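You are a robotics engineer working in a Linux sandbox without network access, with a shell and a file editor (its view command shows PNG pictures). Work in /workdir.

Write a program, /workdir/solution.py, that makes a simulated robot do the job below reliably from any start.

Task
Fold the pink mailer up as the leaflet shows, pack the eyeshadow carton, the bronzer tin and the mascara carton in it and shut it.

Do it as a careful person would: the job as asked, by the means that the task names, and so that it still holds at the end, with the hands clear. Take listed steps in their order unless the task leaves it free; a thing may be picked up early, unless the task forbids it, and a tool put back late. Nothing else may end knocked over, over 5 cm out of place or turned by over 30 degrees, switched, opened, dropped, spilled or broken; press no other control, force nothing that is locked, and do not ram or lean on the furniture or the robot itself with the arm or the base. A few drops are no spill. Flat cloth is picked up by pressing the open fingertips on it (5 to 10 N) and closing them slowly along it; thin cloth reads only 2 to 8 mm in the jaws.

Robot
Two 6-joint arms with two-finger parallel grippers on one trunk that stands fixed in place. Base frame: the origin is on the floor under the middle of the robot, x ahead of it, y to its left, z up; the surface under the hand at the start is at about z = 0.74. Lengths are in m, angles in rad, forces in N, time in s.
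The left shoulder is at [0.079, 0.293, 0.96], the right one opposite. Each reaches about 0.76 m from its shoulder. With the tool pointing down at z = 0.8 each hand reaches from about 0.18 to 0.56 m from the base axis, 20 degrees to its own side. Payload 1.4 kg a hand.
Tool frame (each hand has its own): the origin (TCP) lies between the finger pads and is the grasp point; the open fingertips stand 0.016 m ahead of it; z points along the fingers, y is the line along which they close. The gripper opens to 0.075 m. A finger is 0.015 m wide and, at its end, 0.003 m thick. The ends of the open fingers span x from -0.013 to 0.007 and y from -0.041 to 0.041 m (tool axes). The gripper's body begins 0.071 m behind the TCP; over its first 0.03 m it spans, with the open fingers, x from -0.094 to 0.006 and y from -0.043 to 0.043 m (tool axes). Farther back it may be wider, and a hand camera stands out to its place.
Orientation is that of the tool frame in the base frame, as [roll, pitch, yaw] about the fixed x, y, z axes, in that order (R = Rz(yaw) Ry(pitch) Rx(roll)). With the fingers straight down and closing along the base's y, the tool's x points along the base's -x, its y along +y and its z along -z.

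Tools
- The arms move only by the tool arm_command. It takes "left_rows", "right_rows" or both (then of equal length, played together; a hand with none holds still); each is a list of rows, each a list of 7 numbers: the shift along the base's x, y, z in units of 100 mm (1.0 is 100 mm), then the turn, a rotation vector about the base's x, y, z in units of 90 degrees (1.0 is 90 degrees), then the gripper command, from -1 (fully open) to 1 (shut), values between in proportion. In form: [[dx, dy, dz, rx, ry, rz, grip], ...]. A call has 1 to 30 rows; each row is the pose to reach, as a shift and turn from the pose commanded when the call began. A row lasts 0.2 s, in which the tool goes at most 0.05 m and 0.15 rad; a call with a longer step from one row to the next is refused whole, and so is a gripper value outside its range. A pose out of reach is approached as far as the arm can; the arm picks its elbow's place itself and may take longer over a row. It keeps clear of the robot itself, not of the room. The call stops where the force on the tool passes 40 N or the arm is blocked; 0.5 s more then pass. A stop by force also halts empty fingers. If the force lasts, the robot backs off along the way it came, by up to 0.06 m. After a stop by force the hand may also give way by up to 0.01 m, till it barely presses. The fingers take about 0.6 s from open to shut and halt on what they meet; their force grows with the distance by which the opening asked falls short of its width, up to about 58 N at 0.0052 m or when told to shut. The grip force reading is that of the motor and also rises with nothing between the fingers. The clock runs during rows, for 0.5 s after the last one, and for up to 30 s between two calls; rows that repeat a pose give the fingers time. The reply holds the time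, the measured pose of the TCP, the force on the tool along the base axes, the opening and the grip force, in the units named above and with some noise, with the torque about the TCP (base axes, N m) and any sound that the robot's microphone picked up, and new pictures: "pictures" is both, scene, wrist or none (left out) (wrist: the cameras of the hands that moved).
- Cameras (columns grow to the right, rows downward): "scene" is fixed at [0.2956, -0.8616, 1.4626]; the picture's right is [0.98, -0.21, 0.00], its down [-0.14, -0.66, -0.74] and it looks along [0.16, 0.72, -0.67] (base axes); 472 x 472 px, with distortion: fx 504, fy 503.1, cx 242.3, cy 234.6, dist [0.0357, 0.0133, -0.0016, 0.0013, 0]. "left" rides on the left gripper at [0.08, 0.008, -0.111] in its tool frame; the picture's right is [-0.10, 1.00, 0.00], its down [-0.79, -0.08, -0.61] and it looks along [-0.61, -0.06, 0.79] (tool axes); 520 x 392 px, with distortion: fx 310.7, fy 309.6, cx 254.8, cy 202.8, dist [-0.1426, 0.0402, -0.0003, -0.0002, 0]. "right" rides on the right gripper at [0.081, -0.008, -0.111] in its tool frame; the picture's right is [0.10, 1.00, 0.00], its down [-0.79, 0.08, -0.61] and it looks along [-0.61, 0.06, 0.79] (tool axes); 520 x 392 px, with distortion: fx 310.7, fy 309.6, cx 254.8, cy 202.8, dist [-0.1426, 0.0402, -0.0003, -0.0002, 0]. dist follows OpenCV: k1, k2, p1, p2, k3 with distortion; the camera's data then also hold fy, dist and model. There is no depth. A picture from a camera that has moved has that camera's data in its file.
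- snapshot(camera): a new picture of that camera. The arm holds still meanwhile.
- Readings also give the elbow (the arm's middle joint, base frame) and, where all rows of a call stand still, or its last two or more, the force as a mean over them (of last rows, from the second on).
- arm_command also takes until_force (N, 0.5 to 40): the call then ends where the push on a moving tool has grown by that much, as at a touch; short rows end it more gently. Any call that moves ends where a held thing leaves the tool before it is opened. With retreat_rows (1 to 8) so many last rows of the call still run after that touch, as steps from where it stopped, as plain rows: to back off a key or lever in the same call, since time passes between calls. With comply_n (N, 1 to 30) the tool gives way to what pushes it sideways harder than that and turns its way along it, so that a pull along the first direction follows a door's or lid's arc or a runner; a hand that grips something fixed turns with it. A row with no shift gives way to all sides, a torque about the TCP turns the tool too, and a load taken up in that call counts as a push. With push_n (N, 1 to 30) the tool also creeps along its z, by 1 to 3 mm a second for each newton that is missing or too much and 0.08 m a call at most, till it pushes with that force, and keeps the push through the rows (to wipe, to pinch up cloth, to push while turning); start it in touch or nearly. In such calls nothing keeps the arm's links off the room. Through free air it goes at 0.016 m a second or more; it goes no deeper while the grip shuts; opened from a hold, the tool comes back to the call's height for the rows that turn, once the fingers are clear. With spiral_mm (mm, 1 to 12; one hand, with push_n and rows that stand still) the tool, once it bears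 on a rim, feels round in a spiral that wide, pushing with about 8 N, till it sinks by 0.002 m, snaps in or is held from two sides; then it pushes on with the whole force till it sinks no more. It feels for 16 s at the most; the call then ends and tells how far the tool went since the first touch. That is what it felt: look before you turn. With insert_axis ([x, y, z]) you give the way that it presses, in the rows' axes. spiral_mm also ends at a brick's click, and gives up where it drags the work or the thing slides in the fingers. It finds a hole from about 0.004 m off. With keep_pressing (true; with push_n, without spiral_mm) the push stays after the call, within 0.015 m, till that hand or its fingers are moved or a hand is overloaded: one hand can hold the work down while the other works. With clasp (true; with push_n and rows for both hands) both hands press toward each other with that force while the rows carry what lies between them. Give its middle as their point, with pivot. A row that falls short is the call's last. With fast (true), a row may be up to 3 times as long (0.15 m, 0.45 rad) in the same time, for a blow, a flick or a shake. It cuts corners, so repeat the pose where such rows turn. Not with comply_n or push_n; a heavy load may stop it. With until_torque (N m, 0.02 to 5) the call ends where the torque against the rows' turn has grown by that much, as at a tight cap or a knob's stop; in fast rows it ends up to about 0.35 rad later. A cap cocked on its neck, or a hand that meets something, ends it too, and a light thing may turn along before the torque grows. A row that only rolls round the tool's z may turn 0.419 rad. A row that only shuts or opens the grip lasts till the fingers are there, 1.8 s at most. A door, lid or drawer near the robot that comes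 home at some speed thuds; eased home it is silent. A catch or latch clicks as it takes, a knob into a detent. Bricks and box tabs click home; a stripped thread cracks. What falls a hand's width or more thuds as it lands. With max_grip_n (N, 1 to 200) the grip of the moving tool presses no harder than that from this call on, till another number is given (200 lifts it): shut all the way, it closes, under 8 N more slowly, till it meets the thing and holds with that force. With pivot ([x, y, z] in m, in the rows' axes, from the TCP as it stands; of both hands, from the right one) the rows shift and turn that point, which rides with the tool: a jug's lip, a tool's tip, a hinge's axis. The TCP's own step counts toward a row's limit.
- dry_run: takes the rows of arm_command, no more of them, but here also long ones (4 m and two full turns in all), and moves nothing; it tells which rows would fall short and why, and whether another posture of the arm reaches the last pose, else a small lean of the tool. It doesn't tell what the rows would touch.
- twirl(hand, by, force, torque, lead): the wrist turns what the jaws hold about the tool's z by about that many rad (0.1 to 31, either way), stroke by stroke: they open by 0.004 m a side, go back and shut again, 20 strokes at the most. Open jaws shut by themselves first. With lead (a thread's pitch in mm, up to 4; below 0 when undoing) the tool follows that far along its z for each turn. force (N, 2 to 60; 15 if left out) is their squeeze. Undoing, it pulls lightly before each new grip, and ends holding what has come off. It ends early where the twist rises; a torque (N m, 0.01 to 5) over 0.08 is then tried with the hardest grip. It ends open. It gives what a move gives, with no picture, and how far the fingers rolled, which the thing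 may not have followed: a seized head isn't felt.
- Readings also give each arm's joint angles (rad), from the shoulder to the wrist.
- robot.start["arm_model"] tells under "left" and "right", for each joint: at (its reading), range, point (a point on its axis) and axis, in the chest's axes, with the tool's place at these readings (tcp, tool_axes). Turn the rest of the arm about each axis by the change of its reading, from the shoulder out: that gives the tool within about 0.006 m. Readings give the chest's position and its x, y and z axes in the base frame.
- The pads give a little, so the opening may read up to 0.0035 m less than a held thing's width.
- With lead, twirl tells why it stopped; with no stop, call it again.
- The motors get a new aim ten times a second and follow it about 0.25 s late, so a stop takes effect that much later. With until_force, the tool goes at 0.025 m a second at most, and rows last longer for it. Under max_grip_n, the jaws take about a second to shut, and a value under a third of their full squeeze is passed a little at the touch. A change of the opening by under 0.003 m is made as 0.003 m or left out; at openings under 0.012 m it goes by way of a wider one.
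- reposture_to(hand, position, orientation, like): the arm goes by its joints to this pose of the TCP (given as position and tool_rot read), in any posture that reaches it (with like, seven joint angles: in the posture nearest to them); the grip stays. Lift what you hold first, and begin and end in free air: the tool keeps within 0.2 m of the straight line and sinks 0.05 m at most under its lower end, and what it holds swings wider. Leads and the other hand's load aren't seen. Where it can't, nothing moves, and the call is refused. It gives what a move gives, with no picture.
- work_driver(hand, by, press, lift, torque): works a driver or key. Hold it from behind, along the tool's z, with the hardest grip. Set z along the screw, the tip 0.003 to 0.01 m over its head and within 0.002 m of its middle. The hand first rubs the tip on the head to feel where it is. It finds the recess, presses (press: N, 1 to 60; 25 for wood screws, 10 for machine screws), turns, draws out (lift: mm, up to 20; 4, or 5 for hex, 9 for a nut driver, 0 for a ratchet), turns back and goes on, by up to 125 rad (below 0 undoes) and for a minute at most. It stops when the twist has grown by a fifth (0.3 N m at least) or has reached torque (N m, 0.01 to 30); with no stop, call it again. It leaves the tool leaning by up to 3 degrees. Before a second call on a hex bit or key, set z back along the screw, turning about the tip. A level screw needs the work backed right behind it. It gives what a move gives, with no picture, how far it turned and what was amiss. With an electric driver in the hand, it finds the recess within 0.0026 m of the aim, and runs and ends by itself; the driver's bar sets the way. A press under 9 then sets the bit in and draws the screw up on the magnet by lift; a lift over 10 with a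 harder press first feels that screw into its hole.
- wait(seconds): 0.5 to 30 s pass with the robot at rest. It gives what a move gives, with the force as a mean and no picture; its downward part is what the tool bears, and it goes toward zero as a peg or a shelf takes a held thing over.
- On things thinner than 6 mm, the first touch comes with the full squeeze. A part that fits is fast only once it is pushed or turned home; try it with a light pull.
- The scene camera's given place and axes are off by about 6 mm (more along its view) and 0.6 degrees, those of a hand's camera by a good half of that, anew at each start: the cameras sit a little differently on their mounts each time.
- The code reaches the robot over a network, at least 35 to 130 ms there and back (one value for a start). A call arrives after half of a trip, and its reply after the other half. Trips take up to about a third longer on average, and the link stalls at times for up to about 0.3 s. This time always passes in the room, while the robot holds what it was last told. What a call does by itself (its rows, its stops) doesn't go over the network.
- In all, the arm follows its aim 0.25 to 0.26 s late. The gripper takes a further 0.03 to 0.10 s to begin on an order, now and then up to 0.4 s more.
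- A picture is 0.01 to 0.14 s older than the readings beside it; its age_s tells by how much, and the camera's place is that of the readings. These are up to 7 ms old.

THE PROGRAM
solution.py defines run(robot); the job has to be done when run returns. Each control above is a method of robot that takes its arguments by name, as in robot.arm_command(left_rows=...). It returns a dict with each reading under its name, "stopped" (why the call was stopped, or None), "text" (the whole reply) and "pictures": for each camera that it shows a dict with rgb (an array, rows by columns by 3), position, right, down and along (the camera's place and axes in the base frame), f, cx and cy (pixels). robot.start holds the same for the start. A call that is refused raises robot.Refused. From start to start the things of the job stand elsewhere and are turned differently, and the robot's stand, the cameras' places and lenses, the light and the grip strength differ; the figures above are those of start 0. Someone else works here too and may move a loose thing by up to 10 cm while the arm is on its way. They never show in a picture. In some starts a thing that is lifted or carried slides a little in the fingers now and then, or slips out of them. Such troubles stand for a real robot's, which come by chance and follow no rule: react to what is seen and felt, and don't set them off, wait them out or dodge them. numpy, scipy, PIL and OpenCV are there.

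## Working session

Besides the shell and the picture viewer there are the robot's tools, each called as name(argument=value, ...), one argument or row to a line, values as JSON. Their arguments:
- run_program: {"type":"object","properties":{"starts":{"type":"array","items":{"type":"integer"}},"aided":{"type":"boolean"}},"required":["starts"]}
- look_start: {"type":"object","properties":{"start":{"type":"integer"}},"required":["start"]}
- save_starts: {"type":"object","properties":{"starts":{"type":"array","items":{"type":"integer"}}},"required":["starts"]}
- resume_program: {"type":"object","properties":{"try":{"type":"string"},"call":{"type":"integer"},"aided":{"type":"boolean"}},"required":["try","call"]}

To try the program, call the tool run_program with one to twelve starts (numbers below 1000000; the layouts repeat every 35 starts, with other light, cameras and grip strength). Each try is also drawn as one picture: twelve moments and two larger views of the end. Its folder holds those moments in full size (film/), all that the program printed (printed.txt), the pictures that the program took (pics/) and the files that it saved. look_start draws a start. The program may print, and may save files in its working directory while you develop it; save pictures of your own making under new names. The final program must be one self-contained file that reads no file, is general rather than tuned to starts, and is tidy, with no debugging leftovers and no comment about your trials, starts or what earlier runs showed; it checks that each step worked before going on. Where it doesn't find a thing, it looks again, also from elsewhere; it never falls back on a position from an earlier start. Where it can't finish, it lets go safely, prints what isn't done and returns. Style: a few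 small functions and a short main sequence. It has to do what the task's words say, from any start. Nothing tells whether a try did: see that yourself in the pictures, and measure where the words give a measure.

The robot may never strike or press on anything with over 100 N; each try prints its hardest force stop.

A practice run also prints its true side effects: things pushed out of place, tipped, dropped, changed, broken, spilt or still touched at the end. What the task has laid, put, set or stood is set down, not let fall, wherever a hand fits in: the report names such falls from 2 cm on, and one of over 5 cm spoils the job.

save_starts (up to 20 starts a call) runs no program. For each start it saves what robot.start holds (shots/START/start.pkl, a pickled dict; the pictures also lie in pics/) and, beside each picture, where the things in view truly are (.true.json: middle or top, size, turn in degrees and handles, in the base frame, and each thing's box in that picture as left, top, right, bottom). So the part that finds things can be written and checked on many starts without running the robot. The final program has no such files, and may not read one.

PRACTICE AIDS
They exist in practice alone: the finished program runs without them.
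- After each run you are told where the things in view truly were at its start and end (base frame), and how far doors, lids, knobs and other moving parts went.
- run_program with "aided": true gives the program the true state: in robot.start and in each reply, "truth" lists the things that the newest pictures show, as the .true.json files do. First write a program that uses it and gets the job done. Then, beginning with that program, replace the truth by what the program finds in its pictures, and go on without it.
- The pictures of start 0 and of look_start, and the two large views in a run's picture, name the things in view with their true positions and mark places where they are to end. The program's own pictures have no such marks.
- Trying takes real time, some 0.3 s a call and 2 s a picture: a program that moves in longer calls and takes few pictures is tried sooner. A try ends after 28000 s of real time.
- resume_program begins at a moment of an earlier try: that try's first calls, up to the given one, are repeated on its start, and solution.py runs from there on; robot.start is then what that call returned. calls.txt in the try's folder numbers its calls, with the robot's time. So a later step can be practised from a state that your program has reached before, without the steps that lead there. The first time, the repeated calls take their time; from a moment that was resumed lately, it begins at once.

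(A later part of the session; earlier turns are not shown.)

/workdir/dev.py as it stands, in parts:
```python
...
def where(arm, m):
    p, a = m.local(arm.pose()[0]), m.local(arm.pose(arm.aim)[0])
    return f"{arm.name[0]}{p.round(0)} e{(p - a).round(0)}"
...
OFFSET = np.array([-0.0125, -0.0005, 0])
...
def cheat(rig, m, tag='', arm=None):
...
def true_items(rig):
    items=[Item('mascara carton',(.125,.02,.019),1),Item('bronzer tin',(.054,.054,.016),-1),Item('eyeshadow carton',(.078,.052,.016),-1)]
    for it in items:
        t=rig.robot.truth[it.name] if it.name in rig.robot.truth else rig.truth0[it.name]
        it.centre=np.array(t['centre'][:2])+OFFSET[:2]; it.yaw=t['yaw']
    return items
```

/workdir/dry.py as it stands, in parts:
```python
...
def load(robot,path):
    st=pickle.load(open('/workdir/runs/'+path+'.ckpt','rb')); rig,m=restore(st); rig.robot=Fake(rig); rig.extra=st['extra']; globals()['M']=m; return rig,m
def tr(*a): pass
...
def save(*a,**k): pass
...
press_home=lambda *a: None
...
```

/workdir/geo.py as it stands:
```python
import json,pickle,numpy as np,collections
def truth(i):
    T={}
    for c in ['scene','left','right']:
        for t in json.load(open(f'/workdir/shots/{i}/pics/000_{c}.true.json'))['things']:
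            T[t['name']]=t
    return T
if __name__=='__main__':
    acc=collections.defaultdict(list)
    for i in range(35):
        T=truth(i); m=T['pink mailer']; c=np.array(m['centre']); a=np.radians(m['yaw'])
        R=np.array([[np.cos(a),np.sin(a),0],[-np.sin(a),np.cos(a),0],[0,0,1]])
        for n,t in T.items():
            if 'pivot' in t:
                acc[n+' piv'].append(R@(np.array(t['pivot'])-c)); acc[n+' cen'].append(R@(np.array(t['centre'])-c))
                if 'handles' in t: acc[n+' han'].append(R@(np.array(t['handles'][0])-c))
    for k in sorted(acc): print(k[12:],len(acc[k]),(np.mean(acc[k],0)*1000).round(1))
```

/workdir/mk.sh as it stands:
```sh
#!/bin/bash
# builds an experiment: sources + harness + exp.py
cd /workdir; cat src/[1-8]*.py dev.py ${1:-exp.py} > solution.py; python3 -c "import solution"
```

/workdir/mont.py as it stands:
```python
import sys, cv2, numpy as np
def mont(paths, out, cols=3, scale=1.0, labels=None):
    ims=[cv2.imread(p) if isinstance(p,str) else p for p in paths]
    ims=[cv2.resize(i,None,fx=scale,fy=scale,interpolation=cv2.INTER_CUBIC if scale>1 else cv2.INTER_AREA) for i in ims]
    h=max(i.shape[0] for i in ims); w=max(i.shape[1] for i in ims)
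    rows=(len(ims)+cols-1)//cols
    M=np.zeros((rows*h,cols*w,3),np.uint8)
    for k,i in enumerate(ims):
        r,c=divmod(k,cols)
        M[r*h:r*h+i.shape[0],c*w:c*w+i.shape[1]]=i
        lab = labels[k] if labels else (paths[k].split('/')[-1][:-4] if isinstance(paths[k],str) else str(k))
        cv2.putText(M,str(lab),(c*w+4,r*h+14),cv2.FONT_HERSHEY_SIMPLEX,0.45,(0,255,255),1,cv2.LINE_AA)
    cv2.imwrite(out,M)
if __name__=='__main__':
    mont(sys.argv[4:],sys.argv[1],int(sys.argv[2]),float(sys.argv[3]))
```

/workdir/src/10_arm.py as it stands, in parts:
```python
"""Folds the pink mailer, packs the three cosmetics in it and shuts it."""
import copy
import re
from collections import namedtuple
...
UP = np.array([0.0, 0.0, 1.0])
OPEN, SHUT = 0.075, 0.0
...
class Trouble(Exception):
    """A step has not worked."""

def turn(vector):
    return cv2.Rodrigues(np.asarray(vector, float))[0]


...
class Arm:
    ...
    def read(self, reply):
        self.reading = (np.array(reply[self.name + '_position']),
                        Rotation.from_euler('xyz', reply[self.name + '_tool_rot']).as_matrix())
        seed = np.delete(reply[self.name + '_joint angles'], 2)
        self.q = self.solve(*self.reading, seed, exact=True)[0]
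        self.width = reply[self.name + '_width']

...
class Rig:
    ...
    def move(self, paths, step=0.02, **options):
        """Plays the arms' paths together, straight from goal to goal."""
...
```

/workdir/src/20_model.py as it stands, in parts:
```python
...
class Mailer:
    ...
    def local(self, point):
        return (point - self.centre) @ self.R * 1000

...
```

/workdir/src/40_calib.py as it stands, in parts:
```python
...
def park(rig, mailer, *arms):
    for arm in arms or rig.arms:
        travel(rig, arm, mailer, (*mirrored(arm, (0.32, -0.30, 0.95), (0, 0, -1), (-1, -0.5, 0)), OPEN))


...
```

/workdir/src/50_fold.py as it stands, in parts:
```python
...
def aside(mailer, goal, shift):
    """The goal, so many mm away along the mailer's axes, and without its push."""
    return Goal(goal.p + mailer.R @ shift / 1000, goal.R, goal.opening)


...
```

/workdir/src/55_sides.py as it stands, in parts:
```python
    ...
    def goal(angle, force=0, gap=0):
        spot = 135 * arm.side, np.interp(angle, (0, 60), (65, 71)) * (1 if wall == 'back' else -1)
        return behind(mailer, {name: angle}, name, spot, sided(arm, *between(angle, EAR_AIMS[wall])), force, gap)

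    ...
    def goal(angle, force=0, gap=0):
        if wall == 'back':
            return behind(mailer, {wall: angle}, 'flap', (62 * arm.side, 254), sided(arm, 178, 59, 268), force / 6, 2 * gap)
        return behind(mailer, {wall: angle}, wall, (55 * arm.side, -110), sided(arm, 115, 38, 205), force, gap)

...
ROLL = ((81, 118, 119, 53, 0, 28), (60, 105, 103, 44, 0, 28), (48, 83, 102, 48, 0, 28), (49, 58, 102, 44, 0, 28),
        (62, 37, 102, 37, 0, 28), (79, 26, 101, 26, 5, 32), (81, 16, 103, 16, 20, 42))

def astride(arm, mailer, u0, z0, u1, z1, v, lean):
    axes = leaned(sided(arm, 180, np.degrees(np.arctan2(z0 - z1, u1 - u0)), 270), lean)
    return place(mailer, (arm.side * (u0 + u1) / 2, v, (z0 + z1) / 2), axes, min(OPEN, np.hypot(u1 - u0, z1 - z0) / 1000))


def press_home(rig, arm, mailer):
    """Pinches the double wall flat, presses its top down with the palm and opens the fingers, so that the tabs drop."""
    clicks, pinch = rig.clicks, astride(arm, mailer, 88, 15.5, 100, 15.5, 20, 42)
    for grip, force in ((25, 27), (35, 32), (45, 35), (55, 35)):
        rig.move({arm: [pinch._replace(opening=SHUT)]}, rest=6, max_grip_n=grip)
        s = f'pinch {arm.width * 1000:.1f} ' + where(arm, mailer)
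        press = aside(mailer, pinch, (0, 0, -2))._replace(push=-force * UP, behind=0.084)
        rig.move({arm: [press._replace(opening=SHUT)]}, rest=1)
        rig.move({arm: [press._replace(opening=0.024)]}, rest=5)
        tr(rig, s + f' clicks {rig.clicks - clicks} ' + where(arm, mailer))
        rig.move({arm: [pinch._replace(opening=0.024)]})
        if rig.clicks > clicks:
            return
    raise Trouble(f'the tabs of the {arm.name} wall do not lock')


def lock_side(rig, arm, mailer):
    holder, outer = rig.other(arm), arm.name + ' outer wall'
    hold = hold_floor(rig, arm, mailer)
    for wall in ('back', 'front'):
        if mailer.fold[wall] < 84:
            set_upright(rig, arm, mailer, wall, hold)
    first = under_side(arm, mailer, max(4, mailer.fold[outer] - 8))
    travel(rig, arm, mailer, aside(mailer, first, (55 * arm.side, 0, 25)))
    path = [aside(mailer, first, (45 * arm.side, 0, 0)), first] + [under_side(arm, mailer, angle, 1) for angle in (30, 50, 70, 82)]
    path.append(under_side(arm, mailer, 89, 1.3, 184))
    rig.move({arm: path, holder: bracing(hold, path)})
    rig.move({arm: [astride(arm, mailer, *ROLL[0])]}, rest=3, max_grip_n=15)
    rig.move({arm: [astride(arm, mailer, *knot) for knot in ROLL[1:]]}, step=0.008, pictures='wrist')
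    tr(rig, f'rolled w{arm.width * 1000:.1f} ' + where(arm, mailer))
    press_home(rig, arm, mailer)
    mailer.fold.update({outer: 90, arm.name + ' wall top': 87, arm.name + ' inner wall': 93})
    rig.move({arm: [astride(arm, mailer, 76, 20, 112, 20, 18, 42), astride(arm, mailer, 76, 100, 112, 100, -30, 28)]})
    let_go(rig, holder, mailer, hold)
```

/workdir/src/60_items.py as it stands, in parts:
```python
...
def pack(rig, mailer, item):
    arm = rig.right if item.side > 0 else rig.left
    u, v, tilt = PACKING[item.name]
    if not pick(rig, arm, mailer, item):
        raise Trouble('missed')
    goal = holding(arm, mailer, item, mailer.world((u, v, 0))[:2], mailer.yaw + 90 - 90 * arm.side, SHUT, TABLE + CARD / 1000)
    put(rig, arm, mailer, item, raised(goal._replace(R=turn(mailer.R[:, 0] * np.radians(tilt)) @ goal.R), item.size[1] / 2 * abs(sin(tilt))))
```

```bash
cd /workdir && cat runs/051_start19/printed.txt | cut -c1-220 | head -40; tail -12 runs/051_start19/calls.txt | cut -c1-250; cat src/35_travel.py src/40_calib.py
```

```text
picked bronzer tin 52.8 @392,-3,0,-91,0 BW=92 FW=86 LBE=92 LFE=95 RBE=93 RFE=95
==  
pinched 2.7 l[ 23. -60.  45.] e[-2. -0. -2.] BW=90
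lifted l[ 25. -80.  76.] e[-2. -4. -6.] @388,-1,21,-90,14 BW=84 FW=56
== propped @395,17,1,-90,0 FW=86 RIW=2 ROW=2 RWT=2
== raised @395,19,0,-90,0 ROW=12
pinched 2.7 r[-22. -61.  43.] e[ 3. -1. -4.] 
lifted r[-27. -81.  76.] e[-0. -6. -5.] @386,6,21,-89,15 FW=55
== propped @390,-13,1,-91,0 BW=81 FW=86 LIW=2 LOW=3 LWT=3
== raised LOW=12
[ckpt raised call 200 t=496]
upright back l[-65.  72. 196.] e[-3. 15. -3.] @387,-12,0,-88,0 BW=86 TF=2
rolled w24.0 l[-88.  18.  28.] e[ 4. -2. 12.] @390,-13,0,-90,0 LFE=91 LIW=67 LOW=90 LWT=94
Traceback (most recent call last):
  File "solution.py", line 1229, in run
    lock_side(rig,a,m); park(rig,m); cheat(rig,m,'locked')
    ~~~~~~~~~^^^^^^^^^
  File "solution.py", line 1042, in lock_side
    press_home(rig, arm, mailer)
    ~~~~~~~~~~^^^^^^^^^^^^^^^^^^
  File "solution.py", line 1019, in press_home
    rig.move({arm: [press._replace(opening=SHUT)]}, rest=1)
    ~~~~~~~~^^^^^^^^^^^^^^^^^^^^^^^^^^^^^^^^^^^^^^^^^^^^^^^
  File "solution.py", line 207, in move
    got_to = self.follow(knots, **options)
  File "solution.py", line 227, in follow
    raise Trouble(fault)
<run_path>.Trouble: stopped in row 11 (left hand): the force on the tool passed its limit at 42 N (the readings are from after the stop); the commanded pose is now the measured one
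201 498.3 s arm_command
202 501.5 s arm_command
203 504.2 s arm_command
204 507.4 s arm_command
205 509.8 s arm_command
206 512.1 s arm_command
207 516.4 s arm_command
208 517.8 s arm_command
209 524.5 s arm_command
210 526.1 s arm_command
211 528.1 s arm_command
212 530.9 s arm_command


# ------------------------------------------------------------------------------ ways through free air

# balls that cover a finger and the rest of the hand: x, y, z from the fingertips and the radius, in mm
FINGER = np.array([(0, 1, -4, 6), (-5, 3, -17, 11), (-13, 5, -33, 17), (-10, 8, -56, 18), (-35, 8, -58, 19),
                   (-14, 10, -80, 22), (-42, 10, -80, 22), (-70, 10, -82, 22)]) / 1000
PALM = np.array([(x, y, -102, 26) for x in (-14, -45, -76) for y in (-26, 26)]
                + [(-45, 0, -140, 36), (-45, 0, -185, 36), (35, 0, -135, 22), (82, 0, -132, 36)]) / 1000
PLATFORM = (0.14, 0.915)  # the front and the top of what the arms stand on


def balls(arm, q, opening):
    """The middles and radii of balls that cover the hand and the forearm."""
    p, R, joints, _ = arm.true_chain(q, arm.error)
    finger = FINGER + (0, (arm.width if arm.load else opening) / 2, 0, 0)
    hand = np.vstack([finger, finger * (1, -1, 1, 1), PALM, (0, 0, -0.01, arm.load)])
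    links = np.vstack([np.linspace(joints[2], joints[3], 7), joints[4]])
    return np.vstack([p + hand[:, :3] @ R.T, links]), np.r_[hand[:, 3], np.full(len(links), 0.04)]


def room_for(rig, arm, mailer):
    """A function that tells how far each of the arm's balls is from the nearest thing, at given joint angles."""
    other = rig.other(arm)
    there, sizes = balls(other, other.aim, other.opening)
    card = cKDTree(mailer.surface())

    def room(q):
        at, radii = balls(arm, q, arm.opening)
        x, y, z = at.T
        gaps = [card.query(at)[0], (np.linalg.norm(at[:, None] - there, axis=2) - sizes).min(1) - 0.005,
                np.hypot(np.maximum(x - PLATFORM[0], 0), np.maximum(z - PLATFORM[1], 0)) - 0.005,
                z - TABLE - 0.02 - 0.1 * np.clip((np.abs(y) - 0.4) / 0.1, 0, 1), np.maximum(0.7 - x, z - 1.1)]
        return np.min(gaps, axis=0) - radii

    return room


def free_way(arm, end, room, margin=0.025):
    """Joint angles to pass on the way to `end`, so that the arm stays well off everything."""
    start, random = arm.aim, np.random.default_rng(0)
    at_start, at_end = room(start), room(end)

    def cost(via):
        knots = [start, *via, end]
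        way = np.vstack([np.linspace(a, b, 2 + int(np.abs((b - a) * (2, 2, 2, 1, 1, 0.6)).max() / 0.14)) for a, b in zip(knots, knots[1:])])
        gone = np.r_[0, np.cumsum(np.linalg.norm(np.diff(way, axis=0), axis=1))][:, None]
        needed = np.minimum(np.minimum(at_start + 0.02 * gone, at_end + 0.02 * (gone[-1] - gone)) - 0.002, margin)
        lack = np.maximum(needed - [room(q) for q in way], 0)
        return lack.max() + lack.max(1).mean(), gone[-1, 0]

    via = np.linspace(start, end, 4)[1:3]
    lack, length = cost(via)
    for attempt in range(600):
        if lack < 0.002 + attempt * 2e-5:
            return [*via, end]
        nudge = random.normal(size=(random.integers(1, 3), 6)) * random.choice([0.08, 0.2, 0.45]) * (random.random(6) < 0.6)
        trial = np.clip(via + nudge, arm.range[:, 0] + 0.05, arm.range[:, 1] - 0.05)
        new = cost(trial)
        if new[0] + 0.002 * new[1] < lack + 0.002 * length:
            via, (lack, length) = trial, new
    raise Trouble(f'the {arm.name} arm finds no free way')


def travel(rig, arm, mailer, goal, **options):
    """Takes the hand to the goal by the arm's joints, round the mailer and the other arm."""
    goal = Goal(*goal)
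    seeds = [arm.aim] + [np.r_[0.5 * arm.side, 0.6, 1.4, 0.8, 1.57, roll] for roll in (0, -1.5, 1.5)]
    end, miss = min((arm.solve(goal.p, goal.R, seed) for seed in seeds),
                    key=lambda found: found[1] + 1e-4 * np.abs(found[0] - arm.aim).sum())
    if miss > 0.012:
        raise Trouble(f"a pose is out of the {arm.name} arm's reach")
    arm.opening = goal.opening
    way = free_way(arm, end, room_for(rig, arm, mailer))
    while rig.follow([{arm: (arm.aim_at(q, goal.push), goal.opening)} for q in way], **options) is not None:
        way = free_way(arm, end, room_for(rig, arm, mailer))


# ------------------------------------------------------------------------------ learning the arms' errors

FINGER_ENDS = np.array([[0.006, -0.04, 0.016], [0.006, 0.04, 0.016]]) - TIP
# for the right arm: the fingertips' place, where the fingers point and where the camera stands
SURVEY = [((0.38, -0.10, 0.96), (0, 0, -1), (-1, -0.4, 0)), ((0.40, -0.12, 0.90), (0, 0.1, -1), (-0.3, -1, 0)),
          ((0.40, -0.14, 0.85), (0, 0.8, -1), (0, -1, 0)), ((0.36, -0.16, 0.84), (0.2, 1, -0.8), (-1, 0, 0)),
          ((0.36, 0.00, 0.87), (0, 0, -1), (-1, 0.7, 0)), ((0.44, 0.02, 0.85), (0.5, 0.2, -1), (-1, 0, 0)),
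          ((0.48, -0.06, 0.87), (0.1, 0.3, -1), (0.5, -1, 0)), ((0.34, -0.06, 0.86), (0, 0.4, -1), (0.3, -1, 0)),
          ((0.46, -0.08, 0.84), (0.4, 0.9, -0.8), (0.3, -0.5, -1)), ((0.32, -0.18, 0.87), (0, 0, -1), (-0.8, -1, 0))]


def mirrored(arm, place, fingers, camera):
    """A pose that is written for the right arm, in the base frame, for this arm."""
    flip = np.array([1, arm.side, 1])
    return flip * place, facing(flip * fingers, flip * camera)


def park(rig, mailer, *arms):
    for arm in arms or rig.arms:
        travel(rig, arm, mailer, (*mirrored(arm, (0.32, -0.30, 0.95), (0, 0, -1), (-1, -0.5, 0)), OPEN))


def fingertip_pixels(arm, view, error):
    lens = copy.copy(view)
    lens.C, lens.R = arm.lens(error)
    return lens.project(FINGER_ENDS)


def sighting(arm, view, mailer):
    """The camera's pose as the flat blank shows it, or None where the blank's outline isn't found."""
    (edges,), spread = fit(mailer, [view], camera=(0.015, 0.06), reaches=(40, 30, 20, 12, 8, 5, 3, 3, 3))
    if agreeing(edges).sum() < max(50, 0.45 * len(edges['panel'])):
        return None
    spread = spread[-6:, -6:] + np.diag(np.repeat([0.0005, 0.002], 3) ** 2)
    tips = [find_fingertip(view, guess) for guess in fingertip_pixels(arm, view, arm.error)]
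    return dict(arm=arm, view=view, place=mailer.local(view.pivot), axes=mailer.R.T @ view.R,
                weight=np.linalg.cholesky(np.linalg.inv(spread)).T, tips=tips)


def learn_errors(rig, mailer, sightings):
    """Finds the arms' errors and the blank's pose that best explain the sightings. Returns each one's misfit."""
    def unpack(x):
        return Mailer(x[0], x[1], np.degrees(x[2])), dict(zip(rig.arms, x[3:].reshape(2, -1)))

    def misfits(x):
        blank, errors = unpack(x)
        for s in sightings:
            C, R = s['arm'].camera(s['view'].joints, errors[s['arm']])
            yield s['weight'] @ np.r_[blank.world(s['place']) - (C - 0.08 * R[:, 2]), turn_of(blank.R @ s['axes'] @ R.T)]

    def residuals(x):
        errors = unpack(x)[1]
        fingers = [(fingertip_pixels(arm, view, errors[arm])[k] - pixel) / 0.5 for arm, view, k, pixel in tips]
        return np.concatenate([*misfits(x), *fingers, *(error / Arm.ERROR_SIZE for error in errors.values())])

    tips = []
    for arm in rig.arms:
        for k in range(2):
            seen = [s for s in sightings if s['arm'] is arm and s['tips'][k] is not None]
            if seen:
                tips.append((arm, seen[0]['view'], k, np.median([s['tips'][k] for s in seen], 0)))
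    x = np.r_[mailer.centre[:2], np.radians(mailer.yaw), rig.left.error, rig.right.error]
    x = least_squares(residuals, x, loss='soft_l1', f_scale=2, x_scale=0.01, ftol=1e-4, max_nfev=30).x
    blank, errors = unpack(x)
    mailer.centre, mailer.R = blank.centre, blank.R
    rig.left.error, rig.right.error = errors.values()
    return np.array([np.linalg.norm(m) for m in misfits(x)])


def calibrate(rig):
    """Finds the blank, and learns from views of it how each arm's readings err."""
    views = [View(picture) for picture in rig.reply['pictures'].values()]
    park(rig, Mailer(0.4, 0, -90))
    mailer = find_blank(views + 2 * [View(rig.robot.snapshot(camera='scene')['pictures']['scene'])])
    if mailer is None:
        raise Trouble('the flat mailer is not in sight')
    sightings = []
    for arm in rig.arms:
        for k, pose in enumerate(SURVEY):
            travel(rig, arm, mailer, (*mirrored(arm, *map(np.array, pose)), OPEN), rest=1, pictures='wrist')
            found = sighting(arm, rig.view(arm), mailer)
            sightings += [found] if found else []
            if found and k < 4:
                learn_errors(rig, mailer, sightings)
        park(rig, mailer, arm)
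    misfit = learn_errors(rig, mailer, sightings)
    rig.sightings = sightings
    print('misfit', len(misfit), misfit.round(1))
    return mailer
```

```bash
cd /workdir && cat src/30_vision.py off.py geom.py
```

```text
# ------------------------------------------------------------------------------ seeing

class View:
    """A picture with its camera's place C and axes R."""

    def __init__(self, picture):
        self.rgb, self.C = picture['rgb'], np.array(picture['position'], float)
        self.R = turn(turn_of(np.array([picture['right'], picture['down'], picture['along']]).T))
        self.pivot = self.C
        self.f = np.array([picture['f'], picture.get('fy', picture['f'])])
        self.middle = np.array([picture['cx'], picture['cy']], float)
        self.dist = np.array(picture.get('dist', np.zeros(5)), float)
        image = cv2.GaussianBlur(self.rgb.astype(np.float32), (0, 0), 0.7) + 4
        self.light = image.mean(2)
        self.pink = np.log(image) @ np.float32([0.45, -1, 0.55])
        self.dark = 62

    def project(self, points):
        X = (np.atleast_2d(points) - self.C) @ self.R
        xy = X[:, :2] / np.maximum(X[:, 2:], 1e-3)
        x, y = xy.T
        r2 = np.minimum(x * x + y * y, 1.8)
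        k1, k2, p1, p2, k3 = self.dist
        bent = xy * (1 + k1 * r2 + k2 * r2 ** 2 + k3 * r2 ** 3)[:, None]
        bent += np.c_[2 * p1 * x * y + p2 * (r2 + 2 * x * x), p1 * (r2 + 2 * y * y) + 2 * p2 * x * y]
        return np.where(((r2 == 1.8) | (X[:, 2] < 0.02))[:, None], -1e4, bent * self.f + self.middle)

    def on_plane(self, pixels, z):
        K = np.array([[self.f[0], 0, self.middle[0]], [0, self.f[1], self.middle[1]], [0, 0, 1]])
        xy = cv2.undistortPointsIter(np.asarray(pixels, float).reshape(-1, 1, 2), K, self.dist, None, None, (3, 30, 1e-9))[:, 0]
        rays = np.c_[xy, np.ones(len(xy))] @ self.R.T
        return self.C + rays * (z - self.C[2]) / rays[:, 2:]

    def shows(self, pixels, margin=2):
        return ((pixels > margin) & (pixels < np.array(self.light.shape[::-1]) - 1 - margin)).all(-1)


def sample(image, pixels):
    x, y = np.moveaxis(pixels.astype(np.float32), -1, 0)
    return cv2.remap(image, x, y, cv2.INTER_LINEAR, borderMode=cv2.BORDER_REPLICATE)


def first_card(frames, eye, points):
    """How far along the ray from the eye through each point (which is at 1) the first card lies."""
    R, t = frames
    start = np.einsum('kji,kj->ki', R, eye - t)[:, None] * 1000
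    way = np.einsum('kji,nj->kni', R, points - eye) * 1000
    far = -start[..., 2] / np.where(np.abs(way[..., 2]) < 1e-9, 1e-9, way[..., 2])
    u, v = np.moveaxis(np.clip(np.round(start[..., :2] + far[..., None] * way[..., :2] + (260, 140)), 0, (519, 459)).astype(int), -1, 0)
    return np.where(MASKS[np.arange(len(R))[:, None], v, u] & (far > 0), far, np.inf).min(0)


def edges_in(view, mailer):
    """The mailer's edges that the view should show: panel, point, pixel, way outward, kind, and if card lies behind."""
    frames = R, t = mailer.frames()
    panel, kind = EDGES[:, 0].astype(int), EDGES[:, 5]
    point = np.einsum('nij,nj->ni', R[panel, :, :2], EDGES[:, 1:3] / 1000) + t[panel]
    out, normal = np.einsum('nij,nj->ni', R[panel, :, :2], EDGES[:, 3:5]), R[panel, :, 2]
    distance = np.linalg.norm(view.C - point, axis=1)[:, None]
    eye, along = (view.C - point) / distance, np.cross(normal, out)
    aside = np.cross(along, eye)
    aside *= (np.sign((aside * out).sum(1)) / np.linalg.norm(aside, axis=1))[:, None]
    into_parent = np.array([-R[NAMES.index(p.parent or 'floor')] @ p.out for p in PANELS.values()])[panel]
    face = (eye * normal).sum(1)
    seen = np.where(kind == CREASE, (into_parent * aside).sum(1) < -0.05, np.abs(face) > 0.12)
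    point = point + np.where((kind == CREASE)[:, None], aside, normal * np.sign(face)[:, None]) * CARD / 2000
    pixel = view.project(point)
    outward = (view.project(point + along * 1e-3) - pixel)[:, ::-1] * (1, -1)
    sense = np.sign((outward * (view.project(point + aside * 1e-3) - pixel)).sum(1))
    outward *= (sense / (np.linalg.norm(outward, axis=1) + 1e-9))[:, None]
    gap, near = np.maximum(1.5 * distance / view.f[0], 0.0018), 0.006 / distance[:, 0]
    inside, beyond = first_card(frames, view.C, point - aside * gap), first_card(frames, view.C, point + 2 * aside * gap)
    seen &= view.shows(pixel, 5) & (inside > 1 - near) & (beyond > np.where(kind == SLOT, 1 - near, 1 + near))
    edges = dict(panel=panel, point=point, pixel=pixel, outward=outward, kind=kind, card=np.isfinite(beyond) & (kind != SLOT))
    return {key: value[seen] for key, value in edges.items()}


def match_edges(view, mailer, reach):
    """Adds to each edge point how many pixels farther out the picture has it, and how surely."""
    edges = edges_in(view, mailer)
    if not len(edges['panel']):
        return dict(edges, offset=np.zeros(0), weight=np.zeros(0))
    steps = np.arange(-reach - 4, reach + 4.01, 0.5)
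    pixels = edges['pixel'][:, None] + steps[:, None] * edges['outward'][:, None]
    pink, light = sample(view.pink, pixels), sample(view.light, pixels)
    strength = np.maximum(pink[:, 6:-10] - pink[:, 10:-6], 0) / 0.12
    shading = np.abs(np.log(light[:, 6:-10] / light[:, 10:-6])) / 0.25
    strength = np.maximum(strength, shading * edges['card'][:, None])
    hand = (light[:, 16:] < view.dark) & (edges['kind'] != SLOT)[:, None]
    strength *= (pink[:, 4:-12] > 0.1) & (pink[:, 4:-12] < 0.5) & ~hand & view.shows(pixels[:, 8:-8])
    steps, i = steps[8:-8], np.arange(len(strength))
    best = np.clip((np.minimum(strength, 2) * (1 - 0.4 * np.abs(steps) / reach)).argmax(1), 1, len(steps) - 2)
    for _ in range(3):
        best = np.clip(best + np.sign(strength[i, best + 1] - strength[i, best - 1]).astype(int)
                       * (np.maximum(strength[i, best + 1], strength[i, best - 1]) > strength[i, best]), 1, len(steps) - 2)
    a, b, c = strength[i, best - 1], strength[i, best], strength[i, best + 1]
    offset = steps[best] + 0.5 * np.clip(0.5 * (a - c) / np.minimum(a - 2 * b + c, -1e-6), -1, 1)
    return dict(edges, offset=offset, weight=np.clip((b - 0.3) / 0.4, 0, 1) * (a > 0) * (c > 0))


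def edge_slopes(view, mailer, edges):
    """How the edge points move outward in the picture with the mailer's pose and folds, and with the camera's pose."""
    point, (R, t) = edges['point'], mailer.frames()
    grad = np.stack([((view.project(point + e * 1e-4) - edges['pixel']) * edges['outward']).sum(1) / 1e-4 for e in np.eye(3)], 1)
    axes = np.einsum('kij,kj->ki', R, [p.axis for p in PANELS.values()])
    hinges = np.einsum('kij,kj->ki', R, [p.hinge / 1000 for p in PANELS.values()]) + t
    folds = (np.cross(point[:, None] - hinges, grad[:, None]) * axes).sum(2) * MOVED_BY[edges['panel']]
    return np.c_[grad, np.cross(point - mailer.centre, grad), folds], -np.c_[grad, np.cross(point - view.pivot, grad)]


def fit(mailer, views, slide=(1e-6, 1e-6), folds=None, camera=(0.001, 0.004), reaches=(16, 10, 6, 4, 3, 3)):
    """Moves the mailer, its folds and the cameras, each about as far as given, till the edges lie on the pictures'.

    Returns the matched edges and the covariance of what was moved."""
    n = 6 + len(NAMES)
    size = np.r_[slide[0], slide[0], 1e-6, 1e-6, 1e-6, slide[1], [np.radians((folds or {}).get(name, 1e-4)) for name in NAMES],
                 np.tile(np.repeat(camera, 3), len(views))]
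    gone = np.zeros(len(size))
    for reach in reaches:
        matches, blocks = [match_edges(view, mailer, reach) for view in views], []
        for i, (view, edges) in enumerate(zip(views, matches)):
            blocks.append(np.zeros((len(edges['panel']), len(size))))
            blocks[i][:, :n], blocks[i][:, n + 6 * i:n + 6 * i + 6] = edge_slopes(view, mailer, edges)
        J = np.vstack(blocks) * size
        offset, weight = (np.concatenate([edges[key] for edges in matches]) for key in ('offset', 'weight'))
        step = np.zeros(len(size))
        for share in (1, 0.6, 0.35, 0.25):
            width = max(reach * share, 0.8)
            w = weight / (1 + ((offset - J @ step) / width) ** 2) ** 2 / max(1.5, width) ** 2
            H = J.T @ (J * w[:, None]) + np.eye(len(size))
            step = np.linalg.solve(H, J.T @ (w * offset) - gone)
        gone += step
        step *= size
        mailer.centre, mailer.R = mailer.centre + step[:3], turn(step[3:6]) @ mailer.R
        for name, change in zip(NAMES, np.degrees(step[6:n])):
            mailer.fold[name] += change
        for view, change in zip(views, step[n:].reshape(-1, 6)):
            spin = turn(change[3:])
            view.C, view.R = view.pivot + spin @ (view.C - view.pivot) + change[:3], spin @ view.R
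            view.pivot = view.pivot + change[:3]
    return matches, np.linalg.inv(H) * np.outer(size, size)


def agreeing(edges):
    return (edges['weight'] > 0.3) & (np.abs(edges['offset']) < 1.5)


def from_above(view, image, z=TABLE):
    """The image laid on a level plane, on the grid of GRID; zero where the view doesn't reach."""
    pixels = view.project(np.c_[GRID.reshape(-1, 2), np.full(GRID.size // 2, z)]).reshape(GRID.shape)
    return sample(image.astype(np.float32), pixels) * view.shows(pixels)


CELL = 0.004
GRID = np.stack(np.meshgrid(np.arange(-0.1, 0.95, CELL), np.arange(-0.7, 0.7, CELL)), -1)


def find_blank(views):
    """The flat blank's pose, to a centimetre or two, or None."""
    pink = sum(from_above(view, (view.pink > 0.12) & (view.pink < 0.45) & (view.light > view.dark)) for view in views)
    half, best = 85, (0, None)
    for yaw in range(-180, 180, 3):
        shape = np.zeros((2 * half + 1, 2 * half + 1), np.float32)
        for panel in PANELS.values():
            cv2.fillPoly(shape, [np.round(panel.outline @ yawed(yaw)[:2, :2].T / 1000 / CELL + half).astype(np.int32)], 1)
        score = cv2.matchTemplate(pink, shape, cv2.TM_CCORR) / shape.sum()
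        row, column = np.unravel_index(score.argmax(), score.shape)
        if score.max() > best[0]:
            best = (score.max(), Mailer(*GRID[row + half, column + half], yaw))
    return best[1] if best[0] > 0.4 else None


def find_fingertip(view, guess):
    """The pixel of an open finger's end, which stands dark against what lies behind it, or None."""
    x0, y0 = int(guess[0]) - 30, int(guess[1]) - 30
    window = view.light[y0:y0 + 60, x0:x0 + 60]
    low, high = np.percentile(window, [4, 60])
    count, labels, stats, _ = cv2.connectedComponentsWithStats((window < (low + high) / 2).astype(np.uint8))
    if count < 2 or high < 1.6 * low:
        return None
    finger = 1 + stats[1:, 4].argmax()
    top = stats[finger, 1]
    if not 4 <= top <= 50:
        return None
    left = max(int(np.mean(np.nonzero(labels[top] == finger))) - 10, 0)
    end = window[top - 3:top + 8, left:left + 21]
    behind = np.median(end[:2])
    cover = np.clip((behind - end) / max(behind - np.percentile(end, 5), 1), 0, 1)
    cover[cover < 0.15] = 0
    width, rows = cover.sum(1), np.arange(len(end))
    y = np.interp(3, np.maximum.accumulate(width), rows)
    x = np.interp(y + 1, rows, cover @ np.arange(end.shape[1]) / np.maximum(width, 1e-6))
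    return np.array([x0 + left + x, y0 + top - 3 + y])
import glob
for _f in sorted(glob.glob('/workdir/src/[1-8]*.py'))+['/workdir/dev.py']: exec(compile(open(_f).read(),_f,'exec'))
from mont import mont
from geo import truth
def start(i): return pickle.load(open(f'/workdir/shots/{i}/start.pkl','rb'))
def draw(m,view,sc=2,reach=3):
    im=cv2.resize(view.rgb[...,::-1].copy(),None,fx=sc,fy=sc,interpolation=cv2.INTER_CUBIC); o=match_edges(view,m,reach)
    for uv,g,c in zip(o['pixel'],agreeing(o),o['card']):
        cv2.circle(im,tuple(np.round(((uv+.5)*sc-.5)*16).astype(int)),int(8*sc),((0,255,0) if not c else (255,255,0)) if g else (0,0,255),-1,cv2.LINE_AA,4)
    return im
def loadview(path):
    e=pickle.load(open(path,'rb')); d=e['view']
    v=View(dict(rgb=d['rgb'],position=d['C'],right=d['R'][:,0],down=d['R'][:,1],along=d['R'][:,2],f=d['f'][0],fy=d['f'][1],cx=d['middle'][0],cy=d['middle'][1],dist=d['dist']))
    for k in ('pivot','joints'):
        if k in d: setattr(v,k,d[k])
    m=Mailer(0,0,0); vars(m).update(e['mailer']); return v,m,e
exec(open('/workdir/off.py').read())
from scipy.spatial import cKDTree
def _box(x,y,z,s=9):
    g=[np.linspace(a,b,max(2,int((b-a)/s)+2)) for a,b in (x,y,z)]; P=np.stack(np.meshgrid(*g),-1).reshape(-1,3)
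    return P[((P==[x[0],y[0],z[0]])|(P==[x[1],y[1],z[1]])).any(1)]
def _finger():
    P=[]
    for d in (0,4,8,13,19,26,33,40,47,54,60,66,72,80,88,98):
        x0=np.interp(d,[0,46,59,66,72],[-5,-44,-59,-74,-92]); t=np.interp(d,[0,20,40,60,88],[2,5.5,10,18,27])
        for x in np.linspace(x0,5.5,max(2,int((5.5-x0)/8)+2)):
            P+=[(x,0,-d),(x,t,-d)]
        P+=[(x0,t/2,-d),(5.5,t/2,-d)]
    return np.array(P)
FING=_finger()
_a=np.linspace(0,2*np.pi,16,endpoint=False)
BODY=np.vstack([_box((-95,6),(-44,44),(-116,-84)),[(-45+30*np.cos(a),30*np.sin(a),z) for a in _a for z in np.arange(-120,-215,-10)],_box((-15,70),(-8,8),(-141,-129)),_box((62,102),(-25,25),(-152,-112))])
def cloud(a,q,w,true=True):
    p,R,P,A=a.true_chain(q+a.sag(q),a.error) if true else a.chain(q)
    if not true: p=p+R@TIP
    F=FING+(0,w*500,0); H=np.vstack([F,F*(1,-1,1),BODY])
    links=np.vstack([np.linspace(P[i],P[j],n) for i,j,n in ((2,3,14),(3,4,5))]+[[P[3]+A[3]*.015,P[3]-A[3]*.015]])
    return p+H@R.T/1000, -H[:,2]*(np.arange(len(H))<2*len(F))+200*(np.arange(len(H))>=2*len(F)), links
DT=np.array([cv2.distanceTransform(1-p.mask,cv2.DIST_L2,5) for p in PANELS.values()])
def panel_dist(m,P,skip=()):
    R,t=m.frames(); X=np.einsum('kji,knj->kni',R,P[None]-t[:,None])*1000
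    u=np.clip(np.round(X[...,0]+260),0,519).astype(int); v=np.clip(np.round(X[...,1]+140),0,459).astype(int)
    out=np.hypot(X[...,0]+260-u,X[...,1]+140-v); D=np.hypot(DT[np.arange(len(R))[:,None],v,u]+np.where(out>1,out,0),X[...,2])-1.5
    for s in skip: D[NAMES.index(s)]=1e3
    return D
def platform(P): return np.hypot(np.maximum(P[:,0]-.14,0),np.maximum(np.maximum(P[:,2]-.915,.80-P[:,2]),0))*1000
def clearances(m,items,skip=(),tip=25):
    "items: list of (arm, goal, seed q). Returns dict of clearances in mm"
    out={}; sent=[]; qs=[]
    for a,g,q0 in items:
        g=Goal(*g); a.lead=np.zeros(6); q,e=a.solve(g.p,g.R,q0); a.aim=q; s=a.aim_at(q,np.array(g.push,float),g.behind); n=a.name[0]; qs.append(q)
        P,depth,links=cloud(a,q,g.opening); far=depth>tip
        D=panel_dist(m,P[far],skip); k=D.min(1).argmin(); out[n+':'+short(NAMES[k])]=D.min()
        out[n+':table']=min((P[far,2].min()-TABLE)*1000+5,(links[:,2].min()-TABLE)*1000-40)
        out[n+':linkcard']=panel_dist(m,links).min()-38
        S=cloud(a,s,g.opening,False); sent.append(S)
        out[n+':plat']=min(platform(S[0]).min(),platform(S[2]).min()-35)-15
        out[n+':lim']=np.minimum(s-a.range[:,0],a.range[:,1]-s).min()*150-e*3000
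        if len(items)>1: sent.append((P,depth,links))
    if len(items)>1:
        d=[]
        for A,B in ((sent[0],sent[2]),(sent[1],sent[3])):
            TA,TB=cKDTree(A[0]),cKDTree(B[0]); d.append(min(TA.query(B[0][::2])[0].min()*1000,TA.query(B[2])[0].min()*1000-38,TB.query(A[2])[0].min()*1000-38,cKDTree(A[2]).query(B[2])[0].min()*1000-76))
        out['hands']=min(d)-20
    return out,qs
def brief(c,lim=25): return ' '.join(f'{k}={v:.0f}' for k,v in sorted(c.items(),key=lambda x:x[1]) if v<lim)
def fresh():
    rig=Rig(type('R',(),dict(start=start(19)))); return rig
def picture(m,items,eyes=((-.1,-.5,1.1),(.36,0,1.7),(.36,-.9,.85)),f=900):
    ims=[]
    for eye in eyes:
        eye=np.array(eye,float); look=m.centre+(0,0,.08); z=unit(look-eye); x=unit(np.cross(z,UP if abs(z[2])<.95 else (1,0,0))); y=np.cross(z,x)
        v=View(dict(rgb=np.zeros((420,520,3),np.uint8),position=eye,right=x,down=y,along=z,f=f*np.linalg.norm(look-eye),cx=260,cy=210)); im=np.full((420,520,3),255,np.uint8)
        for n,p in PANELS.items(): cv2.polylines(im,[v.project(m.on(n,np.c_[p.outline,0*p.outline[:,0]])).round().astype(np.int32)],True,(150,80,220),1,cv2.LINE_AA)
        for (a,g,q),col in zip(items,((200,60,0),(0,130,0))):
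            P,d,l=cloud(a,a.solve(g[0],g[1],q)[0],Goal(*g).opening)
            for uv in v.project(P): cv2.circle(im,tuple(np.round(uv).astype(int)),0,col,-1)
            for uv in v.project(l): cv2.circle(im,tuple(np.round(uv).astype(int)),int(f*.035),col,1)
        ims.append(im)
    return ims
if False:
    rig,m=restore(pickle.load(open('runs/011_start19/cal.ckpt','rb'))); L,a=rig.arms
    for t,w in ((15,.03),(20,.03),(25,.03)):
        R=m.R@facing((0,sin(t),-cos(t)),(1,0,0)); p=m.world([50,-135.2,20])+R@[0,np.sign(R[:,1]@m.R[:,1])*w/2,0]
        print(t,brief(clearances(m,[(a,(p,R,w),a.q)])[0]))
    for f,h,N,C,u,t,w in (((.25,-.15,-1),(-70,10,3),23,12,30,4,.075),((.6,0,-.8),(-35,15,3),20,9,40,10,.045)):
      for th in (0,5,15):
        R=m.R@facing((0,sin(t),-cos(t)),(1,0,0)); p=m.folded({'front':th}).on('front',(u,-127.2,-1.5))+R@[0,np.sign(R[:,1]@m.R[:,1])*w/2,0]; F=m.R@[0,C,0]
        print(th,brief(clearances(m,[(a,(p,R,w,F),a.q),(L,(m.world(h),m.R@facing(f,(0,-1,0)),0,-N*UP-.6*F),L.q)])[0],60))
def aimed(az,tilt,cam):
    "fingers tilted from straight down by tilt toward azimuth az (0=+u, 90=+v); camera toward azimuth cam"
    return turn(np.radians(tilt)*np.array([sin(az),-cos(az),0]))@facing((0,0,-1),(cos(cam),sin(cam),0))
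def score(frames,x,xcs=(.345,.385),show=False,cap=22,tip=25):
    tot=[]
    for xc in xcs:
        m0=Mailer(xc,0,-90); qs=None
        for m,goals,*skip in frames(m0,x):
            if qs is None: qs=[SEED[a.name] for a,g in goals]
            c,qs=clearances(m,[(a,g,q) for (a,g),q in zip(goals,qs)],skip[0] if skip else (),tip); tot+=list(c.values())
            if show: print('  ',xc,brief(c,cap))
    tot=np.minimum(tot,cap+10); return -np.log(np.sum(np.exp(-(tot-tot.min())/5)))*5+tot.min()
def optimise(frames,x0,sig,n=150,pen=None,seed=0,**kw):
    rng=np.random.default_rng(seed); x=np.array(x0,float); sig=np.array(sig,float); f=lambda x:score(frames,x,**kw)-(pen(x) if pen else 0); best=f(x); s=1
    for i in range(n):
        y=x+s*sig*rng.normal(size=len(x))*(rng.random(len(x))<.5); v=f(y)
        if v>best: x,best=y,v; s=min(s*1.3,1.5)
        else: s=max(s*.95,.15)
    print('best',round(best,1),x.round().tolist()); score(frames,x.round(),show=True,**kw); return x.round()
RIG=fresh(); LA,RA=RIG.arms
SEED={'right':np.array([.5,.5,1.5,.9,1.57,0]),'left':np.array([-.5,.5,1.5,.9,1.57,0])}
if abs(np.linalg.norm(LA.chain(SEED['left'])[0][1])>.4): SEED['left'][0]*=-1
def opt2(fr,x0,sig,n=60,bonus={},pen=None,xcs=(.36,.385),tip=14,cap=14,seed=0):
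    "like optimise, with a bonus for panels that are meant to be near"
    def f(x,show=False):
        tot=[]; txt={}
        for xc in xcs:
            for m,goals,*skip in fr(Mailer(xc,0,-90),x):
                qs=[SEED[a.name] for a,g in goals]
                c,qs=clearances(m,[(a,g,q) for (a,g),q in zip(goals,qs)],list(bonus)+list(skip[0] if skip else ()),tip)
                for b,w in bonus.items():
                    if w is None: continue
                    a,g=goals[0]; P,d,_=cloud(a,qs[0],Goal(*g).opening); c['*'+short(b)]=panel_dist(m,P[d>tip])[NAMES.index(b)].min()*2+w
                tot+=list(c.values())
                for k,v in c.items(): txt[k]=min(v,txt.get(k,1e3))
        if show: return brief(txt,cap)
        tot=np.minimum(tot,cap+8); return -np.log(np.sum(np.exp(-(tot-tot.min())/4)))*4+tot.min()-(pen(x) if pen else 0)
    rng=np.random.default_rng(seed); x=np.array(x0,float); sig=np.array(sig,float); best=f(x); s=1
    for i in range(n):
        y=x+s*sig*rng.normal(size=len(x))*(rng.random(len(x))<.6); v=f(y)
        if v>best: x,best=y,v; s=min(s*1.3,1.5)
        else: s=max(s*.96,.2)
    x=x.round(); print([int(k) for k in x],f(x,True),flush=True); return x
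```

```bash
cd /workdir && python3 - <<'E'
import re
s=open('src/55_sides.py').read()
s=s.replace("""        (62, 37, 102, 37, 0, 28), (79, 26, 101, 26, 5, 32), (81, 16, 103, 16, 20, 42))""","""        (62, 37, 102, 37, 0, 28), (70, 26, 103, 26, 5, 32), (69, 15, 104, 15, 20, 42))""")
a=s.index('def press_home'); b=s.index('def lock_side')
s=s[:a]+'''def press_home(rig, arm, mailer):
    """Pinches the double wall flat, presses its top down with the palm and opens the fingers, so that the tabs drop."""
    clicks, pinch = rig.clicks, astride(arm, mailer, 94, 15.5, 94.1, 15.5, 20, 42)
    for grip, force in ((25, 26), (35, 29), (45, 31), (55, 33)):
        rig.move({arm: [pinch._replace(opening=SHUT)]}, rest=6, max_grip_n=grip)
        s = f'pinch {arm.width * 1000:.1f} ' + where(arm, mailer)
        if arm.width < 0.0105:
            press = aside(mailer, pinch, (0, 0, -2))._replace(push=-force * UP, behind=0.084)
            with contextlib.suppress(Stopped):
                rig.move({arm: [press._replace(opening=SHUT)]}, rest=1)
                rig.move({arm: [press._replace(opening=0.024)]}, rest=5)
        tr(rig, s + f' clicks {rig.clicks - clicks} {rig.reply["stopped"]} ' + where(arm, mailer))
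        rig.move({arm: [pinch._replace(opening=0.024), astride(arm, mailer, *ROLL[-1])]})
        if rig.clicks > clicks:
            return
    raise Trouble(f'the tabs of the {arm.name} wall do not lock')


'''+s[b:]
open('src/55_sides.py','w').write(s)
s=open('src/10_arm.py').read()
s=s.replace('import copy\n','import contextlib\nimport copy\n')
s=s.replace('''def turn(vector):''','''class Stopped(Trouble):
    """A move has ended before its goal."""


def turn(vector):''',1)
s=s.replace("raise Trouble(fault)","raise Stopped(fault)")
open('src/10_arm.py','w').write(s)
E
cat > exp.py <<'E'
def run(robot):
    rig, m = load(robot, '051_start19/raised')
    L, R = rig.arms
    for a in (L,R):
        lock_side(rig,a,m); park(rig,m); cheat(rig,m,'locked')
    save(rig,m,'locked')
    for it in true_items(rig):
        pack(rig,m,it); park(rig,m); cheat(rig,m,'packed'); t=rig.robot.truth[it.name]
        if 'centre' in t: print(m.local(t['centre']+OFFSET).round(),t['yaw']-m.yaw)
    save(rig,m,'packed')
E
./mk.sh; sed -i 's/LIM=3/LIM=int(os.environ.get("LIM",3))/' dry.py; LIM=12 python3 dry.py 2>&1 | head -24
```

```text
take_hold:61 r:front=9 r:RFE=11
set_upright:45 l:flap=0 r:linkcard=5 r:front=9
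set_upright:48 l:flap=0 r:front=9
lock_side:128 l:LIW=-1 r:front=9
lock_side:129 l:LIW=-1 r:front=9
lock_side:130 hands=-2 l:LIW=-1 r:front=9
lock_side:134 l:LIW=4 r:front=9
let_go:66 r:front=9
take_hold:61 l:LWT=7 l:LIW=7
travel lock_side:125 0.0s end room -12 ball 34
lock_side:128 r:RIW=-1 l:LIW=7
lock_side:129 r:RIW=-1 l:LIW=7
lock_side:130 r:RIW=-1 hands=0 l:LIW=7
lock_side:134 r:RIW=4 l:LIW=7 hands=10
let_go:66 l:LIW=7
travel put:50 0.1s end room -39 ball 26
put:51 r:lid=8
put:52 r:RWT=8
put:53 r:RWT=8
put:55 r:lid=9 r:flap=11
travel park:22 0.7s end room 144 ball 7
put:51 l:linkcard=-2
put:52 l:linkcard=-2
put:53 l:linkcard=-2 l:front=4
```

```bash
cd /workdir && sed -i 's/if mailer.fold\[wall\] < 84:/if mailer.fold[wall] < 79:/' src/55_sides.py && ./mk.sh && python3 dry.py | tail -1
```

```text
dry ok
```

resume_program(
  try="051_start19",
  call=200,
  aided=true,
)

```text
start 19: the program crashed; ended at 529 s after 13 calls; force stops 0; side effects: gift is still touched; gift left side is still touched; gift left roll is still touched; picture: runs/052_start19/film.png
truly, at the start (base frame, m): pink mailer middle [0.379, -0.035, 0.741], turned -87.0 degrees; eyeshadow carton middle [0.289, 0.272, 0.748], turned 73.0 degrees; pink mailer inside top [0.383, -0.035, 0.743], turned -87.0 degrees; bronzer tin middle [0.4, 0.297, 0.748], turned -75.0 degrees; mascara carton middle [0.331, -0.357, 0.749], turned -54.0 degrees; pink mailer right front ear middle [0.295, -0.16, 0.741], turned to -0.0 degrees (shut 90.0, open 0.0); pink mailer left front ear middle [0.283, 0.08, 0.741], turned to -0.0 degrees (shut 90.0, open 0.0); pink mailer left wall top middle [0.37, 0.137, 0.741], turned to 0.0 degrees (shut 90.0, open 0.0); pink mailer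 left outer wall middle [0.372, 0.099, 0.741], turned to -0.0 degrees (shut 90.0, open 0.0); pink mailer left inner wall middle [0.368, 0.176, 0.741], turned to 0.0 degrees (shut 90.0, open 0.0); pink mailer right outer wall middle [0.386, -0.169, 0.741], turned to -0.0 degrees (shut 90.0, open 0.0); pink mailer front wall middle [0.288, -0.04, 0.741], turned to 0.0 degrees (shut 90.0, open 0.0); pink mailer right wall top middle [0.388, -0.208, 0.741], turned to 0.0 degrees (shut 90.0, open 0.0); pink mailer right inner wall middle [0.39, -0.246, 0.741], turned to 0.0 degrees (shut 90.0, open 0.0); pink mailer left back ear middle [0.464, 0.089, 0.741], turned to 0.0 degrees (shut 90.0, open 0.0); pink mailer right back ear middle [0.476, -0.15, 0.741], turned to 0.0 degrees (shut 90.0, open 0.0)
truly, at the end (base frame, m): pink mailer middle [0.391, -0.014, 0.741], turned -91.0 degrees; eyeshadow carton middle [0.289, 0.272, 0.748], turned 73.0 degrees; bronzer tin middle [0.51, 0.309, 0.748], turned -72.0 degrees; mascara carton middle [0.331, -0.357, 0.749], turned -54.0 degrees; pink mailer left inner wall middle [0.392, 0.077, 0.78], turned to 108.8 degrees (shut 90.0, open 0.0); pink mailer left outer wall middle [0.392, 0.085, 0.777], turned to 89.7 degrees (shut 90.0, open 0.0); pink mailer left back ear middle [0.428, 0.081, 0.779], turned to 89.5 degrees (shut 90.0, open 0.0); pink mailer right front ear middle [0.356, -0.106, 0.777], turned to 95.3 degrees (shut 90.0, open 0.0); pink mailer left wall top middle [0.392, 0.081, 0.814], turned to 69.7 degrees (shut 90.0, open 0.0); pink mailer left front ear middle [0.358, 0.082, 0.777], turned to 89.5 degrees (shut 90.0, open 0.0); pink mailer right back ear middle [0.426, -0.108, 0.779], turned to 92.9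 degrees (shut 90.0, open 0.0); pink mailer front wall middle [0.331, -0.013, 0.777], turned to 85.7 degrees (shut 90.0, open 0.0); pink mailer right outer wall middle [0.389, -0.147, 0.748], turned to 11.1 degrees (shut 90.0, open 0.0); pink mailer back wall middle [0.452, -0.015, 0.777], turned to 82.3 degrees (shut 90.0, open 0.0); pink mailer left lid wing middle [0.465, 0.099, 0.866], turned to 0.0 degrees (shut 90.0, open 0.0); pink mailer lid middle [0.463, -0.015, 0.866], turned to 0.7 degrees (shut 90.0, open 0.0)
truly, parts that move: pink mailer right front ear turns from 90 (shut) to 0 (open) degrees: -0 at the start, -0 to 95.4 on the way, 95.3 at the end; pink mailer left front ear turns from 90 (shut) to 0 (open) degrees: -0 at the start, -0 to 95.1 on the way, 89.5 at the end; pink mailer left wall top turns from 90 (shut) to 0 (open) degrees: 0 at the start, -0.2 to 78 on the way, 69.7 at the end; pink mailer left outer wall turns from 90 (shut) to 0 (open) degrees: -0 at the start, -0 to 90.6 on the way, 89.7 at the end; pink mailer left inner wall turns from 90 (shut) to 0 (open) degrees: 0 at the start, 0 to 110.3 on the way, 108.8 at the end; pink mailer right outer wall turns from 90 (shut) to 0 (open) degrees: -0 at the start, -0 to 12.2 on the way, 11.1 at the end; pink mailer front wall turns from 90 (shut) to 0 (open) degrees: 0 at the start, 0 to 92.4 on the way, 85.7 at the end; pink mailer right wall top turns from 90 (shut) to 0 (open) degrees: 0 at the start, -0.1 to 2.8 on the way, 1 at the end
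rolled w34.2 l[-83.  18.  18.] e[ 4. -2.  3.] @390,-13,0,-91,0 BW=82 FW=86 LBE=89 LFE=90 LIW=80 LOW=89 LWT=78 RBE=93 RFE=95 ROW=11
pinch 15.6 l[-90.  18.  19.] e[ 3. -0.  4.] clicks 0 None l[-90.  18.  19.] e[ 3. -0.  4.] LIW=101 LWT=72
pinch 8.7 l[-92.  21.  20.] e[1. 3. 5.] clicks 0 None l[-84.  21.  16.] e[10.  1.  2.] LIW=109 LWT=70
Traceback (most recent call last):
  File "solution.py", line 1231, in run
    lock_side(rig,a,m); park(rig,m); cheat(rig,m,'locked')
    ~~~~~~~~~^^^^^^^^^
  File "solution.py", line 1049, in lock_side
    press_home(rig, arm, mailer)
    ~~~~~~~~~~^^^^^^^^^^^^^^^^^^
  File "solution.py", line 1029, in press_home
    rig.move({arm: [pinch._replace(opening=0.024), astride(arm, mailer, *ROLL[-1])]})
    ~~~~~~~~^^^^^^^^^^^^^^^^^^^^^^^^^^^^^^^^^^^^^^^^^^^^^^^^^^^^^^^^^^^^^^^^^^^^^^^^^
  File "solution.py", line 212, in move
    got_to = self.follow(knots, **options)
  File "solution.py", line 232, in follow
    raise Stopped(fault)
<run_path>.Stopped: left hand out of reach, approached as far as the arm can: row 1 (row 1: the arm would meet the robot's body; short by 0.012 m and 0.052 rad)
```

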